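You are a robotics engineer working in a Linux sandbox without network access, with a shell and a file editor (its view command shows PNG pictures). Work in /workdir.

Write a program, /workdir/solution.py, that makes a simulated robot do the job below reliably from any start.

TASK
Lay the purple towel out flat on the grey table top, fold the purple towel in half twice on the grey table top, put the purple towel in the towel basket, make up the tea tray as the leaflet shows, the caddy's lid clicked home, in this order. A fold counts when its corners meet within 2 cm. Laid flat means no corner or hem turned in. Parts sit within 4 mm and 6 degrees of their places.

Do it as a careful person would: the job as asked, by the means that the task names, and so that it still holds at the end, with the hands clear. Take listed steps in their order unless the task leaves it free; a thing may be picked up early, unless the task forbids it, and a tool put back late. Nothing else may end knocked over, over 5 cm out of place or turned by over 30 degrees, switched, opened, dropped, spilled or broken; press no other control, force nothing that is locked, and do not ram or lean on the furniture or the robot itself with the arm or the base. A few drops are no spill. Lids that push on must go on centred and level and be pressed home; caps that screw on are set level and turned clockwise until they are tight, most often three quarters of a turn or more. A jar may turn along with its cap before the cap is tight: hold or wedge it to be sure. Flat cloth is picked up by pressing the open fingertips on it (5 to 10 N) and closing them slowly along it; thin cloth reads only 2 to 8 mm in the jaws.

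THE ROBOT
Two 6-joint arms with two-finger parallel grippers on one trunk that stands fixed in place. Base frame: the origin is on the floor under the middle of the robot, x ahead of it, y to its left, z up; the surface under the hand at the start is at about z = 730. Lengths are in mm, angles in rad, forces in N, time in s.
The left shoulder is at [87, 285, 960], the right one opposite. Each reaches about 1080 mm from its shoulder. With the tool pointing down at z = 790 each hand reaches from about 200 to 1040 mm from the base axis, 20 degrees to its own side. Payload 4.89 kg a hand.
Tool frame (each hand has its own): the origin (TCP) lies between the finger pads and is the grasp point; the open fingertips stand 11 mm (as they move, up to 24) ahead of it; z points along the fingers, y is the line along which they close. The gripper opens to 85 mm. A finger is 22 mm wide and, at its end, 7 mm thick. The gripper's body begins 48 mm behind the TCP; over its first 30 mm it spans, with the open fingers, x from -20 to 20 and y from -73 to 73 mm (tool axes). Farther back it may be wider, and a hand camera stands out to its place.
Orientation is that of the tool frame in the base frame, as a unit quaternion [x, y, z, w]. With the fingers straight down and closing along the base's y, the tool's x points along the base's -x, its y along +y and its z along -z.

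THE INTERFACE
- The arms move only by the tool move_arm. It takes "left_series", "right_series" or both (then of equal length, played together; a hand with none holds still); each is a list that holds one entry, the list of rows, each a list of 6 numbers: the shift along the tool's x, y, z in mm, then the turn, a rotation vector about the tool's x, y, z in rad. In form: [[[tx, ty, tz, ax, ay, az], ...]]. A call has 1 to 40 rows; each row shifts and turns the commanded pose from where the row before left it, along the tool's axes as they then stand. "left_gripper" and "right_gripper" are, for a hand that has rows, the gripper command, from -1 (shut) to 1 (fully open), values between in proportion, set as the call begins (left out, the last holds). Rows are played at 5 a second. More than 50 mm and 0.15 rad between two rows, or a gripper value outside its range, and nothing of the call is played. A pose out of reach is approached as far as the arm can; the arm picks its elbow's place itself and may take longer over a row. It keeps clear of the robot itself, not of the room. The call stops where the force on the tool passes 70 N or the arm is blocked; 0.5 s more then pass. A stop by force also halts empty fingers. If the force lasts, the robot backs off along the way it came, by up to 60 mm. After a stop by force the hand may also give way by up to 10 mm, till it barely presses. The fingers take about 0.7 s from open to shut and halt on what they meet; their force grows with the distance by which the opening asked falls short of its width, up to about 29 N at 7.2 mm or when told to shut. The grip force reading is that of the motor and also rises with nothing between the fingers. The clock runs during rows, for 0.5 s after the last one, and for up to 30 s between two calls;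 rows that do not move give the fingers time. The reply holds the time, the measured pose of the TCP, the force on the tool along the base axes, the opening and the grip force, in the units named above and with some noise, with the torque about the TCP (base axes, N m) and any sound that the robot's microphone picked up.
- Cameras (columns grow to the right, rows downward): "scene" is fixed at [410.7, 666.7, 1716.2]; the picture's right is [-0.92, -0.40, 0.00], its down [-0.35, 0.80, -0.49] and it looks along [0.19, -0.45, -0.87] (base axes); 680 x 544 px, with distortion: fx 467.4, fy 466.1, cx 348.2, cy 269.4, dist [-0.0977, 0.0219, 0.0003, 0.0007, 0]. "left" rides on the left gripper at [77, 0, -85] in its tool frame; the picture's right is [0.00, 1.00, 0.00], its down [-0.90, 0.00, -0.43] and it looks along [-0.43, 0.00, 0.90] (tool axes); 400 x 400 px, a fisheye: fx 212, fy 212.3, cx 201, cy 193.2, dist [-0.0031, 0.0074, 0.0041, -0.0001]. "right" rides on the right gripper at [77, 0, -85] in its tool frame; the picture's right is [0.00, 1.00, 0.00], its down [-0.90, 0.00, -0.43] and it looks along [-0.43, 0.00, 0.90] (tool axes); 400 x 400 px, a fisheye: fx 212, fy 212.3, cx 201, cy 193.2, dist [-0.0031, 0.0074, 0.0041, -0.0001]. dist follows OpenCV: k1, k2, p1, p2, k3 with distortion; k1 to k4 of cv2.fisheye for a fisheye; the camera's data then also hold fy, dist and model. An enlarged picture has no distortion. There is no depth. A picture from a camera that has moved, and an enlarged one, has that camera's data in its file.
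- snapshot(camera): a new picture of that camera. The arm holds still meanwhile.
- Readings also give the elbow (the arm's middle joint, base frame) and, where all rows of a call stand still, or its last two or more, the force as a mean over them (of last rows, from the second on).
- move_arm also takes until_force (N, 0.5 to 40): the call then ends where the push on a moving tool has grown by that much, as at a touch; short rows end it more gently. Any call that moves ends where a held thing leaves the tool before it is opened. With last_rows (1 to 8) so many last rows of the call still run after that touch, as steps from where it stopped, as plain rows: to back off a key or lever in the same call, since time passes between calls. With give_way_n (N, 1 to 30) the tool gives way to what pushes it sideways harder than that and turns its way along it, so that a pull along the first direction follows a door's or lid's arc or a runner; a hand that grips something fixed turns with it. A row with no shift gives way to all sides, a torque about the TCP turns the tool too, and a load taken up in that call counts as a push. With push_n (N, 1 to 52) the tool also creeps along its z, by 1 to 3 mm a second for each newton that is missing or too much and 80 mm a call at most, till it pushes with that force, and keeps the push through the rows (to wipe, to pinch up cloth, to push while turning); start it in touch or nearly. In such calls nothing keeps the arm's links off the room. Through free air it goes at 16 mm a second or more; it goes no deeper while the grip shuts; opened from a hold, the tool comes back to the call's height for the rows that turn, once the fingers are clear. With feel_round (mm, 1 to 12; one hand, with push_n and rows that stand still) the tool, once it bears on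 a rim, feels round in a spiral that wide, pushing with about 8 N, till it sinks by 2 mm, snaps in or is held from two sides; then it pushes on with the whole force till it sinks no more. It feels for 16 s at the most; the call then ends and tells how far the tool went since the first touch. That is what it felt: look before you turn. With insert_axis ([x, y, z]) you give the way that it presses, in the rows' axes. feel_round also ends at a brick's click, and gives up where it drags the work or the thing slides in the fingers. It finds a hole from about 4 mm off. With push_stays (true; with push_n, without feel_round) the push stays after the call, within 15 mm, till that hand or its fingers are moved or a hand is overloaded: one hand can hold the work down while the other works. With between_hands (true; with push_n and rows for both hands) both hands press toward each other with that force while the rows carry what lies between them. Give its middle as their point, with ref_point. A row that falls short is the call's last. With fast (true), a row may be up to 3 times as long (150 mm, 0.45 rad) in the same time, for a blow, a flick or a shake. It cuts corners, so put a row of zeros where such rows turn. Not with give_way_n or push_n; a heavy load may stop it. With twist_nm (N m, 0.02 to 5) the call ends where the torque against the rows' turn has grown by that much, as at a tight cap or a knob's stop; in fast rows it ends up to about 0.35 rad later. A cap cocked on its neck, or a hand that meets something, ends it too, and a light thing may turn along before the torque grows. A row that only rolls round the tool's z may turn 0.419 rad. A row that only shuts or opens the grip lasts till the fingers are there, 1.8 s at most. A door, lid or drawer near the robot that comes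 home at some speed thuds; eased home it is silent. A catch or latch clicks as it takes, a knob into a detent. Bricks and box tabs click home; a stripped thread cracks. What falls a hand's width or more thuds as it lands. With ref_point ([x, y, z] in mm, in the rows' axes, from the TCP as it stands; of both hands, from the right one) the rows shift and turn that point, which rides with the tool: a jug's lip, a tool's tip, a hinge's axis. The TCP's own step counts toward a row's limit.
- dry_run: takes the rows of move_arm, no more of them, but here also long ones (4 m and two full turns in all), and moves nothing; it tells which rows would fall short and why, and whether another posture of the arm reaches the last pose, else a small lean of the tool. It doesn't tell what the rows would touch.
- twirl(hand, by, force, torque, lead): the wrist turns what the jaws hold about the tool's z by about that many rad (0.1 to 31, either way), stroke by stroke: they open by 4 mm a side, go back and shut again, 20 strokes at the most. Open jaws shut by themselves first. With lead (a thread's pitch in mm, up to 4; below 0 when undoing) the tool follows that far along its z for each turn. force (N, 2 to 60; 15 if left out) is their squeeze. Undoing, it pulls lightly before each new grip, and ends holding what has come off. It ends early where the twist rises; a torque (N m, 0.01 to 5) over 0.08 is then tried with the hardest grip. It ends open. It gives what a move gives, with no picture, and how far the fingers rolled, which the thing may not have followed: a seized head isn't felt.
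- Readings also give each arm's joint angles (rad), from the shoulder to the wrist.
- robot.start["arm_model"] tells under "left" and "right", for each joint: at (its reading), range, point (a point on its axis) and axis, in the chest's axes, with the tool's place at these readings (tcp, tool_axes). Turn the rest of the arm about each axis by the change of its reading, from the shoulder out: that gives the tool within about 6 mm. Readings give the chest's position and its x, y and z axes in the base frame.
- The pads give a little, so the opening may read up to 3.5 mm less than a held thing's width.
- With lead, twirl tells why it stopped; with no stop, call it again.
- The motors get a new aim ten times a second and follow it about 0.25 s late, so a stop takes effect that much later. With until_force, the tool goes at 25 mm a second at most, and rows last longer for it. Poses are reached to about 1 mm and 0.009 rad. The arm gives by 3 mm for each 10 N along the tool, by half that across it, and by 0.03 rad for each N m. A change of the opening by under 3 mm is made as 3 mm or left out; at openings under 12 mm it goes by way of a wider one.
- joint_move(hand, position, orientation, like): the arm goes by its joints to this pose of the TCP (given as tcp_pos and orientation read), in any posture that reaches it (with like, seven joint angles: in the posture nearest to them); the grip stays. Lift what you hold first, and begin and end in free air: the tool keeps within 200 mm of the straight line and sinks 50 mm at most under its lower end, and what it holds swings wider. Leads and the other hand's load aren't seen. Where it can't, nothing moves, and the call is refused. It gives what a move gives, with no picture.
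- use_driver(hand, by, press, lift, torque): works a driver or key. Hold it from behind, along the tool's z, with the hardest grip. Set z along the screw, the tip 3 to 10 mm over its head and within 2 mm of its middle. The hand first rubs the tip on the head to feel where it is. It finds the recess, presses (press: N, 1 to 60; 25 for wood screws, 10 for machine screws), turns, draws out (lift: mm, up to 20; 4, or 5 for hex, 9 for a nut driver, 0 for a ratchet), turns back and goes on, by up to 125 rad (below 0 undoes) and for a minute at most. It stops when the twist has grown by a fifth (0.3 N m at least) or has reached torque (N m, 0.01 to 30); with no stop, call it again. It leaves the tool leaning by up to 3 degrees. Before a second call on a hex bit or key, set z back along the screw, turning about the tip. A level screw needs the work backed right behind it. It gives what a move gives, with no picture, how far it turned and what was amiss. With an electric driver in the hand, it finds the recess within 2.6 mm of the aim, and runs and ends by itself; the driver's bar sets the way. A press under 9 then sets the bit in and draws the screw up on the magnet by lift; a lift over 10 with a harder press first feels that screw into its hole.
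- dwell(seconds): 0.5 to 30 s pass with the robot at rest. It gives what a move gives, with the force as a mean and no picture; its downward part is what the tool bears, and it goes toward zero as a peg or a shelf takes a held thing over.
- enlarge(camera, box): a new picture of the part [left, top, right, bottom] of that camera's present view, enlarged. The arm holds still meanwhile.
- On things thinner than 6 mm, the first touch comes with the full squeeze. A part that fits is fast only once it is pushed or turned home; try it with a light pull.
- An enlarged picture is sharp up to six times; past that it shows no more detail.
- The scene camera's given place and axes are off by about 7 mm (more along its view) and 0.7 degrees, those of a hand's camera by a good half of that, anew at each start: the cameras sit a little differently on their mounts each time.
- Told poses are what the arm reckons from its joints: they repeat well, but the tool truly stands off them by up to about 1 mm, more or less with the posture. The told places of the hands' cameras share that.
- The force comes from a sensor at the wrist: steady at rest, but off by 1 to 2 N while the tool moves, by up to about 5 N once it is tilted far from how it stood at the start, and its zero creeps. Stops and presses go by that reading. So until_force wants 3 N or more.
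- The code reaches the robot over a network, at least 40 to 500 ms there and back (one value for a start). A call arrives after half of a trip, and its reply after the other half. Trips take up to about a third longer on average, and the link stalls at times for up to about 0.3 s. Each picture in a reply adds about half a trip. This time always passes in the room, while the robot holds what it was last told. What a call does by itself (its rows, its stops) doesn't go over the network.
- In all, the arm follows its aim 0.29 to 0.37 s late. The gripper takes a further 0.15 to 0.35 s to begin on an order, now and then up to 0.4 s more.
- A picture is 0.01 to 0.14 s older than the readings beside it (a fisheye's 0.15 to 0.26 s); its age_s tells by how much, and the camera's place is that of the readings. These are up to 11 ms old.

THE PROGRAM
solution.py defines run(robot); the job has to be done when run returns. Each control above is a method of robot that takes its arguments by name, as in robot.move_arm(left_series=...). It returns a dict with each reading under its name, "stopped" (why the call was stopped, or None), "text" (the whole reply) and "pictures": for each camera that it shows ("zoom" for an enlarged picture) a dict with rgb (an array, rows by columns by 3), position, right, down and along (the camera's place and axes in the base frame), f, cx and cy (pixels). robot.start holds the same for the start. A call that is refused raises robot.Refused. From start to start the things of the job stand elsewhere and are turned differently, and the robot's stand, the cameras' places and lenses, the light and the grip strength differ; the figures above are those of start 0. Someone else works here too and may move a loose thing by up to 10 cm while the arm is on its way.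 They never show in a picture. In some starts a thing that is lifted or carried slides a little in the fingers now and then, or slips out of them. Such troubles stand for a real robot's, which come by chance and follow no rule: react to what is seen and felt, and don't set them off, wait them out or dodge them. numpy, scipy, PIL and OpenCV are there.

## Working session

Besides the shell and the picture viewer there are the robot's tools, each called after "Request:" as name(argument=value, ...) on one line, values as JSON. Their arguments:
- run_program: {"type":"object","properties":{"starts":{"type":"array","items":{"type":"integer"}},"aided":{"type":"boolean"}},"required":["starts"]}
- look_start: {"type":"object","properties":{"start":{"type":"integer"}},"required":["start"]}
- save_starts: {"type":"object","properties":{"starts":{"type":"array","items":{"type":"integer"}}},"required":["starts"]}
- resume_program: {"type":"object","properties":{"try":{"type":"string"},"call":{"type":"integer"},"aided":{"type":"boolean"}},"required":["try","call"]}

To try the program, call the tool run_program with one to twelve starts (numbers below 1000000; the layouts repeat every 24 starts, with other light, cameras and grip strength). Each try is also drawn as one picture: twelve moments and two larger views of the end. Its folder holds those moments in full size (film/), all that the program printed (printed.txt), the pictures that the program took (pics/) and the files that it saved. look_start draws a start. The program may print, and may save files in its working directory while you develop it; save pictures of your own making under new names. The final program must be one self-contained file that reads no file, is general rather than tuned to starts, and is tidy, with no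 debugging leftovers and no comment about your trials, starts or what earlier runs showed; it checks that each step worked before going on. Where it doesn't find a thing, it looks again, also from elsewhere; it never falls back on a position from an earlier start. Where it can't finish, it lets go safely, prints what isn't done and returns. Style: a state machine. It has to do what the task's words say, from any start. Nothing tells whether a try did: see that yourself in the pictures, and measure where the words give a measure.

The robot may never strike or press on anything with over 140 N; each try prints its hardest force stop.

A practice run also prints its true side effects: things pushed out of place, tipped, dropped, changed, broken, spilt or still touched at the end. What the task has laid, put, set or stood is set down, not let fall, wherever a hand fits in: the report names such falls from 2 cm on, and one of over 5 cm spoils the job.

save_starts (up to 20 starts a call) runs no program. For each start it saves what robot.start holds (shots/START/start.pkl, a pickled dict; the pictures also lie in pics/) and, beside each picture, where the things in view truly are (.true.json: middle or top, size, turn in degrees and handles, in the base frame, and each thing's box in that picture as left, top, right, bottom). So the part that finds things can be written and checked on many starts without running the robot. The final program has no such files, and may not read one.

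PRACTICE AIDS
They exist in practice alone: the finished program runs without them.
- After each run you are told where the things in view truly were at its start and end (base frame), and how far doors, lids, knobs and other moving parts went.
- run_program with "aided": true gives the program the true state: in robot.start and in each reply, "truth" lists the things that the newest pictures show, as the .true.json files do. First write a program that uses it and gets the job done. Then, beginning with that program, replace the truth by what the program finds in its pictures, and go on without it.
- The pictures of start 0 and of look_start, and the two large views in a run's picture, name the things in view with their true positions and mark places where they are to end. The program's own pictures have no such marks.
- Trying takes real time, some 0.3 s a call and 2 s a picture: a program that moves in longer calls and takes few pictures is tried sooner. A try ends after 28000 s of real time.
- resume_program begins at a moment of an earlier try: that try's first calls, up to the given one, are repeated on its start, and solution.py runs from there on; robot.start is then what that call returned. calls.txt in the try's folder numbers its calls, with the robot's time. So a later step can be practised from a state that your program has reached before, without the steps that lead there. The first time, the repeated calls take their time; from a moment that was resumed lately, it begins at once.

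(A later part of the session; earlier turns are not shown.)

View /workdir/tmp/a.png

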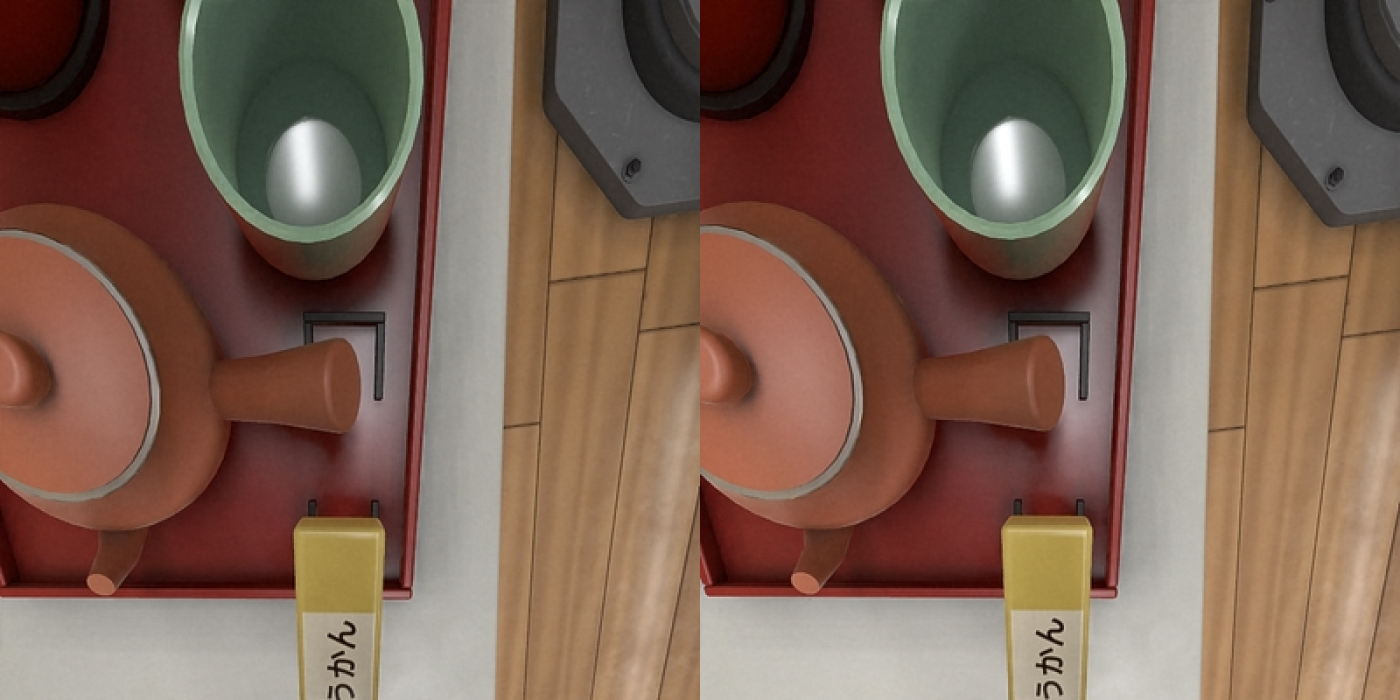

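```bash
cd /workdir/tmp; cat br.py; grep -n "PEEK\b" ../src/d_plan.py; grep -n "def peeking" -A8 ../src/d_plan.py
```

```text
from ds import *
from solution import *
import solution, json, re
def zoom_of(run,call):
    calls=[l.split() for l in open(run+'/calls.txt')]
    k=[int(c[0]) for c in calls if c[-1]=='enlarge'].index(call)
    f=sorted(glob.glob(run+'/pics/*_zoom.json'),key=lambda s:int(os.path.basename(s).split('_')[0]))[k]
    p=json.load(open(f)); p={a:np.array(b) if isinstance(b,list) else b for a,b in p.items()}; p['rgb']=cv2.imread(f[:-4]+'png')[...,::-1].copy(); return p
if __name__=='__main__':
  CORNER=rectangle(TRAY_HALF,12,-np.array(SWEET_SEAT),spacing=3); CORNER=CORNER[:,np.linalg.norm(CORNER[0,:,:2],axis=1)<80]
  S=Shape(CORNER,[],change=LESS_RED,depth_span=0)
  ims=[]
  for run in sorted(glob.glob('/workdir/runs/0[56]*')):
    if not os.path.exists(run+'/log.txt'): continue
    L=open(run+'/log.txt').read().split('\n'); st=None; side=None
    for i,l in enumerate(L):
        if l.startswith('=== '): st=int(l.split()[3])
        if '* seat sweet' in l: side='left' if 'left' in l else 'right'
        if 'socket brackets' in l or 'place for the sweet' in l:
            call=int([x for x in L[:i] if 'enlarge' in x][-1].split()[0][1:])
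            try: state=pickle.load(open(f'{run}/state{st}.pkl','rb')); p=zoom_of(run,call)
            except Exception as e: print(run,e); continue
            tray=state[0]['tray']; v=View(p,state[1][side],state[2][side])
            te=[x for x in L[:i] if 'tray err' in x]
            te=np.array([float(x) for x in te[-1].split('tray err')[1].strip(' []').split()]) if te else np.zeros(2)
            seat=np.array([*local_point(tray,(*SWEET_SEAT,8)),tray[3]])
            a,sa,_=v.fit(SHAPES['brackets'],seat,5); b,sb,_=v.fit(S,seat,5)
            print(os.path.basename(run),side,'trayerr',turned(te,-tray[3]),'brackets',turned(a[:2]-seat[:2]-te,-tray[3]),round(float(sa),2),'corner',turned(b[:2]-seat[:2]-te,-tray[3]),round(float(sb),2), [x.strip() for x in L[i+1:i+12] if '* seated' in x])
            ims.append(v.rgb)
  sheet(ims[-24:],6,size=250)
4:PEEK = 55.0
146:            return self._best_move(part, picks, seat, discs, PEEK)
64:def peeking(pose, length):
65-    """The pose moved on until the camera, rather than the held part, is over the same spot."""
66-    return shifted(pose, at_height(heading(pose[3]) * length, 0.0))
67-
68-
69-def first(candidates):
70-    return next(filter(None, candidates), None)
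71-
72-
```

```bash
cd /workdir && wc -l src/*.py && cat mk.sh && cat exp/full.py && cat src/dev.py
```

```text
   218 src/a2_view.py
   224 src/a3_things.py
    94 src/a4_world.py
   152 src/a_geometry.py
   224 src/b_rig.py
   213 src/c_survey.py
   193 src/d_plan.py
   130 src/dev.py
   279 src/e_parts.py
   505 src/f_towel.py
   226 src/g_job.py
  2458 total
#!/bin/bash
# dev build: core modules + dev + experiment
cd /workdir; cat $(ls src/[a-z]*_*.py | LC_ALL=C sort -t_ -k1,1) src/dev.py "$@" > solution.py; python3 -c "import solution"
def run(robot):
    TUNES.update(surveys=5,skip=4,calls=800)
    dev_run(robot)
# ======================= DEV ONLY =======================
import json, os, pickle, time, sys
def start_no():
    try: return int(os.getcwd().split('start')[-1])
    except Exception: return 0
LOG=open('log.txt','a') if 'runs' in os.getcwd() else sys.stdout
def log(*a):
    np.set_printoptions(precision=1,suppress=True,linewidth=200)
    print(*a,file=LOG,flush=True)
class Spy:
    """wraps robot: logs calls, keeps truth"""
    def __init__(s,robot):
        s.robot=robot; s.start=robot.start; s.Refused=robot.Refused; s.truth={}; s.n=s.n0=0; s.note(robot.start); s.t0=time.time()
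    def note(s,r):
        L=r.get('truth') or []
        for n in {t['name'] for t in L}:
            new=[t for t in L if t['name']==n]
            if n=='celadon cup' and len(new)==1 and n in s.truth:
                old=sorted(s.truth[n],key=lambda t:distance(t['centre'],new[0]['centre']))
                if len(old)==2: new=new+old[1:]
                elif distance(old[0]['centre'],new[0]['centre'])>50: new=new+old
            s.truth[n]=new
    def __getattr__(s,name):
        f=getattr(s.robot,name)
        def g(**k):
            r=f(**k); s.n+=1; s.note(r); s.last=r
            if name=='move_arm':
                for h in SIDES:
                    if h+'_series' in k:
                        p=pose_from(r[h+'_tcp_pos'],Rotation.from_quat(r[h+'_orientation']).as_matrix())
                        log(f"   #{s.n} {r['clock']} {h[0]} {np.round(p,1).tolist()} F{r[h+'_contact_force']} w{r[h+'_grip_width']} g{r[h+'_grip_force']} j{r[h+'_joint angles'][6]*57.3:.0f}",{a:b for a,b in k.items() if not a.endswith(('series','gripper'))} or '',(r['stopped'] or '')[:90],[l[:300] for l in r['text'].split('\n') if l.split(':')[0] not in r] or '')
            else: log(f'   #{s.n} {name} {k}')
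            return r
        return g
def keep(name,view,**extra):
    with open(name+'.pkl','wb') as f: pickle.dump(dict(picture={k:v for k,v in view.picture.items() if k!='rgb'},png=cv2.imencode('.png',view.rgb)[1],**extra),f)
def NOTE(*a): log('  *',*[round(float(x),2) if isinstance(x,(float,np.floating)) else x for x in a])
NAMES={'teapot':'clay teapot','strainer':'tea strainer','teapot lid':'clay teapot lid','caddy':'copper caddy','inner lid':'inner caddy lid','outer lid':'outer caddy lid','cup':'celadon cup','sweet':'wrapped sweet','tray':'lacquer tea tray','basket':'towel basket'}
def true_place(spy,kind,near):
    L=spy.truth.get(NAMES[upright(kind)])
    if not L: return None
    t=min(L,key=lambda t:distance(t['centre'],near)); c=np.array(t['centre'][:2],float)
    if kind=='teapot': c-=turned([-10,-21.5],t['yaw'])
    return np.array([*c,t['foot_top_z'][0],t['yaw'],t['tilt']])
KN=[0]
def KEEP(view,outline): KN[0]+=1; keep(f'towel{KN[0]}',view,outline=outline,grey=view.grey,position=view.position,axes=view.axes)
TUNES={}
def TUNE(k,v): return TUNES.get(k,v)
def towel_truth(spy,label):
    t=spy.truth['purple towel'][0]; k=np.array(t['own_corners']); log('TOWEL',label,k.astype(int).tolist(),t['lies_open'],t['top_z']); return k
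def world_errors(spy,world):
    for kind,p in [('tray',world.tray),('basket',world.basket)]+[(q.kind,q.place) for q in world.parts]:
        t=true_place(spy,kind,p)
        if t is not None: log('  err',kind,p,t[:2]-p[:2],round(wrap(t[3]-p[3],90 if kind=='basket' else 360),1) if kind in('tray','basket','teapot','sweet') else '')
def dump_state(job,name='state.pkl'):
    w=job.world; d={k:v for k,v in vars(w).items() if k!='parts'}
    d['parts']=[(p.kind,p.place,None if p.step is None else [i for i,s in enumerate(LEAFLET) if s is p.step][0]) for p in w.parts]
    pickle.dump((d,job.rig.mounts,job.rig.greys,job.towel.zone,job.tray_home,job.towel.folds,job.stowed,job.corners,[job.towel.loose_corner]),open(name,'wb'))
def load_state(job,state):
    d,job.rig.mounts,job.rig.greys,job.towel.zone,job.tray_home,job.towel.folds,job.stowed,job.corners=state[:8]; job.towel.loose_corner=state[8][0] if len(state)>8 and state[8] and state[8][0] is not None else np.zeros(2)
    vars(job.world).update(d); job.world.parts=[Part(k,np.array(p),None if i is None else LEAFLET[i]) for k,p,i in d['parts']]
    job.rig.arms['right'].right_limit=job.world.right+30; job.surveyor.calibrated=set(SIDES)

SPY=[None]
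def spread_of(k): return max(distance(a,b) for a in k for b in k)
def STATE(job,state):
    spy=SPY[0]
    if spy.n-spy.n0>TUNE('calls',750): raise RuntimeError('dev call limit')
    log(f'=== {state} call {spy.n} real {time.time()-spy.t0:.0f}')
    if job.world.tray is not None:
        try: dump_state(job,f'state{spy.n}.pkl')
        except Exception as e: log('dump',e)
def JUDGED(job,tidy):
    spy=SPY[0]
    if 'purple towel' in spy.truth:
        t=spy.truth['purple towel'][0]; k=np.array(t['own_corners'])
        log('TOWEL folds',job.towel.folds,'ok' if tidy else 'BAD','spread %.0f'%spread_of(k),k.astype(int).tolist(),t['lies_open'],t['top_z'])
    if tidy and job.towel.folds==TUNE('undo',-1):
        TUNES['undo']=-1; log('UNDO'); return 'spread'
    if tidy and not job.towel.folds and job.towel.spreads<TUNE('respread',0): return 'spread'
    if not tidy and TUNE('skip',0) and (job.towel.spreads>=TUNE('skip',0) or job.towel.overhang()<40):
        log('SKIP towel'); job.stowed=True; return 'return_tray'
def KEEP_PART(view,part,seat,found):
    KN[0]+=1; spy=SPY[0]; t=true_place(spy,part.kind,seat); tt=true_place(spy,'tray',seat)
    keep(f'part{KN[0]}',view,kind=part.kind,seat=seat,found=found,true=t,grey=view.grey,position=view.position,axes=view.axes)
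    if t is not None and tt is not None:
        s=local_point(tt[:4],(*part.step.seat,0)); log('PART',part.kind,'true off',t[:2]-s[:2],'z',t[2],'yaw',round(wrap(t[3]-tt[3]),1),'tilt',t[4],'tray err',tt[:2]-SPY[1].world.tray[:2])
def resumed(robot):
    spy=Spy(robot); spy.n=spy.n0=CALL0
    pics={h:spy.snapshot(camera=h)['pictures'][h] for h in SIDES}
    r=spy.move_arm(left_series=[[[0.]*6]],right_series=[[[0.]*6]])
    spy.start={**r,'pictures':pics,'arm_model':MODEL}
    job=Job(spy); SPY[:]=[spy,job]; load_state(job,SAVED); return spy,job
def dev_run(robot,at=None):
    import traceback
    if at: spy,job=resumed(robot)
    else: spy=Spy(robot); job=Job(spy); SPY[:]=[spy,job]
    job.MOST_VISITS={**job.MOST_VISITS,'survey':TUNE('surveys',5)}
    if TUNE('only','')=='tray': job.stowed=True
    if TUNE('only','')=='towel': job.return_tray=lambda: None
    try: job.run(*([at] if at else []))
    except Exception: log(traceback.format_exc()); print(traceback.format_exc())
    log('real',time.time()-spy.t0)
def KEEP_FAIL(view,kind,place):
    KN[0]+=1; keep(f'fail{KN[0]}',view,kind=kind,place=place,grey=view.grey,position=view.position,axes=view.axes); log('saved fail',KN[0])
def TRUE_OFF(kind,expected,pose):
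    t=true_place(SPY[0],kind,expected)
    return '' if t is None else ('true',turned(t[:3]-expected[:3],-pose[3]),'tilt',t[4])

def shot(spy,side,name,target=None,radius=60):
    rig=SPY[1].rig
    v=rig.picture(side,np.array(target,float),radius); cv2.imwrite(name+'.png',np.ascontiguousarray(v.rgb[...,::-1])); return v
def rel(spy,label):
    t=spy.truth['purple towel'][0]; k=np.array(t['own_corners'])
    log('CORNERS',label,'spread %.0f'%spread_of(k),k[0].astype(int).tolist(),(k[1:]-k[0]).astype(int).tolist(),t['lies_open'],t['top_z'],'mid',t['centre']); return k
def peek(spy,label):
    spy.snapshot(camera='scene'); return rel(spy,label)
def watch(side,target,az,dist,elev):
    rig=SPY[1].rig
    cam=np.array(target,float)-dist*np.array([*(heading(az)*np.cos(np.radians(elev))),-np.sin(np.radians(elev))])
    pose=np.array([*cam,az,90-elev-25.5,0]); pose=shifted(pose,-tool_axes(pose)@CAMERA_ON_TOOL)
    log('watch',pose,rig.arms[side].reaches(pose)); rig.travel({side:pose},grip=85,wait=3)
def TRACE(e):
    import traceback
    return '' if isinstance(e,Trouble) else 'UNEXPECTED '+traceback.format_exc()

def FLIP_SLIP(towel,arcs):
    if TUNE('slip_fold',0)==towel.folds+1:
        TUNES['slip_fold']=0; rig=towel.rig; log('FORCED SLIP')
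        rig.move({s:a[1:TUNE('slip_at',6)] for s,a in arcs.items()}); s=TUNE('slip_side','right'); rig.grip([s],25); rig.grip([s],0); raise Slip('forced')
```

```bash
cd /workdir && cat src/e_parts.py
```

```text
# --------------------------------------------------------------------- parts

class Mover:
    """Takes parts from one place to another."""

    # Parts are carried low, but with room to slide down in the fingers.
    HEADROOM = 25.0

    def __init__(self, rig, world):
        self.rig, self.world = rig, world
        self.holding = None
        self.held_width = 0.0

    def locate(self, move, askew):
        """Take a part's exact place from a picture made on the way to it, unless it lies too askew for that."""
        rig, part, side = self.rig, move.part, move.side
        hover = backed_off(move.grasp.at(part.place), LIFT)
        rig.make_way(side, hover)
        rig.travel({side: hover}, grip=move.grasp.opening, wait=3)
        view = rig.picture(side, part.place[:3] + UP * 25, 110 if part.kind == "teapot" else 70)
        sightings = spot(view, part.kind, part.place, 16)
        found = sightings[0][0] if sightings else confirm(view, part.kind, part.place)
        if found is None:
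            KEEP_FAIL(view, part.kind, part.place)
            if askew:
                return
            raise Trouble(f"the {part.kind} is not where it was")
        if part.kind not in UNROUND:
            found[3] = part.place[3]
        turn, part.place = abs(wrap(found[3] - part.place[3])), found
        if turn > 12:
            self.world.misses.pop()
            raise Replan(f"the {part.kind} is turned otherwise than was thought")

    def pick(self, move):
        rig, part, side = self.rig, move.part, move.side
        build, askew = BUILDS[part.kind], bool(self.world.missed_yaws(part.kind, part.place))
        self.world.misses.append((part.kind, part.place, move.grasp.at(part.place)[3]))
        for _ in range(2):
            self.locate(move, askew)
            pose = move.grasp.at(part.place)
            rig.go(side, backed_off(pose, 55), wait=2)
            still = confirm(rig.picture(side, part.place[:3] + UP * 25, 70), part.kind, part.place, 6)
            if askew or still is not None and distance(still, part.place) < 3:
                break
            NOTE("SECOND LOOK", part.kind, None if still is None else still[:2] - part.place[:2])
        if rig.go(side, pose, until_force=6) and np.linalg.norm(rig.pose(side)[:3] - pose[:3]) > (20 if askew else 3):
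            rig.go(side, backed_off(rig.pose(side), 50))
            raise Trouble(f"the fingers met something on the way to the {part.kind}")
        # The fingers centre the part between them; in the other directions it stays as they meet it.
        miss, closing = rig.pose(side)[:3] - pose[:3], tool_axes(pose)[:, 1]
        pose = shifted(pose, miss - closing * (miss @ closing))
        rig.grip([side], 0, wait=5)
        width = rig.width(side)
        if not (build.fills(width) or part.kind == "sweet" and 20 < width < 32 or askew and width > 3):
            raise Trouble(f"the {part.kind} is not properly between the fingers")
        self.world.misses.pop()
        move.grasp = replace(move.grasp, pose=carried(pose, part.place, np.zeros(4)))
        self.holding, self.held_width = move, width if askew else build.width
        rig.go(side, shifted(pose, UP * 20), speed=60)
        if part.kind == "sweet" and distance(part.place, self.world.seat(LEAFLET[-1])) < 15:
            rig.go(side, self.beside_handle(shifted(pose, UP * 20)), speed=60)
        self.check_hold()

    def check_hold(self):
        move, width = self.holding, self.rig.width(self.holding.side)
        as_taken = BUILDS[move.part.kind].fills(width) or abs(width - self.held_width) < 2
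        if not as_taken or self.rig.squeeze(move.side) < 8:
            raise Slip(f"the {move.part.kind} has slid in the fingers")

    def beside_handle(self, pose):
        """The teapot's handle overhangs the sweet's place; this pose is next to that and clear of it."""
        return shifted(pose, turned((0, -20, 0), self.world.tray[3]))

    def passing_height(self, move, pose, discs):
        """The least height of the tool at which hand and part clear what is under a pose."""
        place = carried(np.zeros(6), move.grasp.pose, pose)[:4]
        part = Part(move.part.kind, place).discs()
        part[:, 3] = place[2]
        hull = pose[:3] + gripper_points(BUILDS[move.part.kind].width) @ tool_axes(pose).T
        own = np.concatenate([part, np.insert(hull, 2, 0, axis=1)])
        apart = np.linalg.norm(own[:, None, :2] - discs[:, :2], axis=-1) - own[:, None, 2] - discs[:, 2]
        rises = (discs[:, 3] + self.HEADROOM - own[:, None, 3])[apart < 20]
        return pose[2] + rises.max(initial=TABLE_Z + self.HEADROOM - place[2])

    def way(self, move, goal):
        """A way for the held part to a pose, round what is on the table or closely over it."""
        world, arm = self.world, self.rig.arms[move.side]
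        start, goal = self.rig.pose(move.side), arm.unwound(goal)
        discs, length = world.discs(without=move.part), distance(start, goal)
        aside = np.array([*turned(unit(goal[:2] - start[:2]), 90), 0, 0, 0, 0])
        ways = []
        for bulge in ticks(min(length / 2, 240), 60):
            shares = np.linspace(0, 1, int((length + abs(bulge) + abs(goal[3] - start[3])) / 25) + 2)
            poses = start + np.outer(shares, goal - start) + np.outer(np.sin(np.pi * shares) * bulge, aside)
            heights = np.array([self.passing_height(move, pose, discs) for pose in poses])
            heights[-1] = max(heights[-1], goal[2])
            along = np.cumsum(np.linalg.norm(np.diff(poses[:, :2], axis=0, prepend=poses[:1, :2]), axis=1))
            poses[:, 2] = (heights - np.maximum(np.abs(along[:, None] - along) - 12, 0)).max(1)
            inside = poses[1:-1, :3]
            if abs(bulge) < 1 or (all(map(arm.reaches, poses[1:-1])) and (world.border_gap(inside) > 90).all()):
                ways.append((np.maximum(poses[:, 2] - move.grasp.pose[2] - TABLE_Z - 20, 0).sum(), list(poses)))
        return min(ways, key=lambda way: way[0])[1]

    def above(self, move, place):
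        """The pose in which the part hangs over a place."""
        pose = move.grasp.at(place)
        clear = self.passing_height(move, pose, self.world.discs(without=move.part))
        return with_height(pose, max(clear, pose[2] + 45, move.grasp.pose[2] + TABLE_Z + 60))

    def carry(self, move):
        """Bring the part to its target. True if it is held aside, so that the camera sees past it."""
        pose = self.above(move, move.target)
        peek = next((each for each in (peeking(pose, PEEK), peeking(pose, PEEK / 2))
                     if not pose[4] and self.rig.arms[move.side].reaches(each)), pose)
        way = self.way(move, peek)
        NOTE("way", [int(p[2] - move.grasp.pose[2] - TABLE_Z) for p in way])
        self.rig.make_way(move.side, *way)
        self.rig.go(move.side, *way, speed=150, wait=3)
        self.check_hold()
        return peek is not pose

    def touch_down(self, side, pose, start=22.0):
        """Lower a part from above a pose until it touches. Gives how far above the pose that was."""
        rig = self.rig
        rig.go(side, shifted(pose, UP * start), speed=120)
        heights = [*np.arange(start - 4, 8, -4), *np.arange(7.5, -12, -1.5)]
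        if not rig.go(side, *[shifted(pose, UP * height) for height in heights], until_force=4):
            raise Trouble("the part found nothing to stand on")
        return rig.pose(side)[2] - pose[2]

    def tip_in(self, side, pose, foot):
        """Put the far edge of the teapot's foot into its ring first, so that the ring guides it."""
        rig, far = self.rig, at_height(unit(foot[:2] - pose[:2]), 0.0)
        edge = foot + far * 28
        turn = rotation(np.cross(UP, far) * np.radians(7))
        tipped = pose_from(edge + turn @ (pose[:3] - edge), turn @ tool_axes(pose))
        early = self.touch_down(side, shifted(tipped, -far * 3), 24)
        lift = UP * (early + 0.8)
        rig.go(side, shifted(tipped, far + lift), shifted(pose, far + lift), speed=10)
        NOTE("tipped", early, rig.force(side))
        if not rig.go(side, shifted(pose, far * 0.3 + lift), shifted(pose, far * 0.3 - UP * 8), speed=7, until_force=4):
            raise Trouble("the part found nothing to stand on")
        return rig.pose(side)[2] - pose[2]

    def lower_into(self, move, step, place, start):
        """Lower the held part into its socket. On the rim, try aside, first where the rim pushes it."""
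        rig, side = self.rig, move.side
        pose, unloaded = move.grasp.at(place), rig.force(side)
        if step.kind == "teapot":
            early = self.tip_in(side, pose, place[:3])
        else:
            early = self.touch_down(side, pose, start)
        NOTE("seated", step.kind, early)
        if early < step.slack or early > step.rim + 2.5:
            return early < step.slack

        def sinks():
            rig.grip([side], 0, wait=6, push_n=5)
            NOTE("pecked", turned(rig.pose(side)[:3] - pose[:3], -pose[3]), turned(rig.force(side) - unloaded, -pose[3]))
            return rig.pose(side)[2] - pose[2] < step.slack

        if sinks():
            return True
        pushed = bearing(rig.force(side) - unloaded)
        for angle in pushed + np.array([0, 60, -60, 180, 120, -120]):
            over = with_height(pose, pose[2] + step.rim + 1.5)
            rig.go(side, with_height(rig.pose(side), over[2]), shifted(over, at_height(heading(angle) * 2.2, 0.0)), speed=30)
            if sinks():
                return True
        return False

    def release(self, move, place):
        rig, side = self.rig, move.side
        rig.grip([side], max(openings(move.part.kind)[1], rig.width(side) + 6), wait=4)
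        self.holding = None
        move.part.place = np.array(place)
        pose = rig.pose(side)
        clear = backed_off(pose, 30) if move.part.kind == "teapot" else shifted(pose, UP * 30)
        rig.go(side, clear, speed=80)
        rig.go(side, with_height(clear, rig.SAFE_Z))

    def park(self, move):
        """Set a part on a bare spot of the table."""
        self.pick(move)
        if self.carry(move):
            view = self.rig.picture(move.side, move.target[:3], 80)
            if view.share("plain", move.target[:3] + ring(0, 34, 0, 60)) < 0.6:
                raise Trouble("the spot for a part is no longer free")
        self.set_down(move, move.target)

    def set_down(self, move, place):
        pose, height = move.grasp.at(place), self.rig.pose(move.side)[2]
        self.rig.go(move.side, with_height(pose, height))
        NOTE("set down", move.part.kind, self.touch_down(move.side, pose, min(60, height - pose[2])))
        self.release(move, place)

    def stand_up(self, move):
        """Lift a part that lies on its side, turn it upright and set it down on the same spot."""
        part = move.part
        self.pick(move)
        lying, move.grasp = move.grasp, move.grasp.stood_up(part.kind)
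        part.kind = upright(part.kind)
        self.rig.go(move.side, *[shifted(grasp.at(part.place), UP * 32) for grasp in (lying, move.grasp)], wait=3)
        self.check_hold()
        self.set_down(move, part.place)

    def put_back(self):
        """Set a part that is still held back where it came from; it may hang lower than it did."""
        rig, move = self.rig, self.holding
        if move:
            rig.grip([move.side], 0, wait=4)
        if move and rig.width(move.side) > 1.5:
            if distance(rig.pose(move.side), move.grasp.at(move.part.place)) > 5:
                way = self.way(move, self.above(move, move.part.place))
                rig.go(move.side, *[shifted(pose, UP * 20) for pose in way], speed=120)
            self.set_down(move, move.part.place)
        self.holding = None

    def seat(self, move, step):
        """Set a part into its place on the tray."""
        rig, side = self.rig, move.side
        self.pick(move)
        self.carry(move)
        socket = np.array([*move.target[:2], TABLE_Z + step.socket_z, self.world.tray[3]])
        view = rig.picture(side, socket[:3] + UP * SHAPES[step.socket].outline[0, :, 2].mean(),
                           100 if step.kind == "sweet" else 65)
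        socket = confirm(view, step.socket, socket, 5)
        if socket is None:
            raise Trouble(f"the place for the {step.kind} is not where it was")
        NOTE("socket", step.socket, socket[:2] - move.target[:2])
        nearer = unit(move.target[:2] - socket[:2]) * min(step.play, distance(move.target, socket))
        place = np.array([*(socket[:2] + nearer), *move.target[2:]])
        pose, snaps = move.grasp.at(place), rig.snaps
        way_in = [with_height(pose, rig.pose(side)[2])]
        if step.kind == "sweet":
            beside = self.beside_handle(shifted(pose, UP * 17))
            way_in = [with_height(beside, rig.pose(side)[2]), beside, shifted(pose, UP * 17)]
        rig.go(side, way_in[0], wait=3)
        if way_in[1:] and rig.go(side, *way_in[1:], until_force=4):
            raise Trouble("the sweet met something on its way under the handle")
        if not self.lower_into(move, step, place, {"strainer": 42, "sweet": 17}.get(step.kind, 24)):
            rig.go(side, *way_in[::-1], speed=60)
            self.put_back()
            raise Replan(f"the {step.kind} does not go into its place")
        if step.kind == "outer lid":
            self.press_home(side, snaps)
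            NOTE("pressed", rig.pose(side)[2] - pose[2], rig.snaps - snaps)
        self.release(move, place)

    def press_home(self, side, snaps):
        """Press the held lid down until the microphone has heard more than so many snaps."""
        for options in ({"push_n": 25}, {"push_n": 32, "feel_round": 3}):
            self.rig.grip([side], 0, wait=6, **options)
            if self.rig.snaps > snaps:
                return
        raise Trouble("the caddy's lid did not click")

    def slide_tray(self, shift):
        """Pull the empty tray sideways by its wall."""
        rig, world = self.rig, self.world
        side = rig.nearer(world.tray)
        quarter = max(range(4), key=lambda each: heading(world.tray[3] + 90 * each)[1] * shift)
        outward = world.tray[3] + 90 * quarter
        wall = at_height(world.tray[:2] + heading(outward) * (TRAY_HALF[quarter % 2] - 2), TABLE_Z + 13.5)
        pose = tip_pose(wall, 4, wrap(outward - 90, 180))
        rig.make_way(side, pose)
        rig.travel({side: shifted(pose, UP * 40)}, grip=22)
        if rig.go(side, pose, until_force=6):
            raise Trouble("the fingers met something on the way to the tray's wall")
        rig.grip([side], 0, wait=5)
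        if not 1 < rig.width(side) < 9:
            raise Trouble("the tray's wall is not between the fingers")
        rig.go(side, shifted(pose, (0, shift, 1)), speed=50)
        rig.grip([side], 22)
        rig.go(side, shifted(rig.pose(side), UP * 40))
        world.set_tray(world.tray + [0, shift, 0, 0])
```

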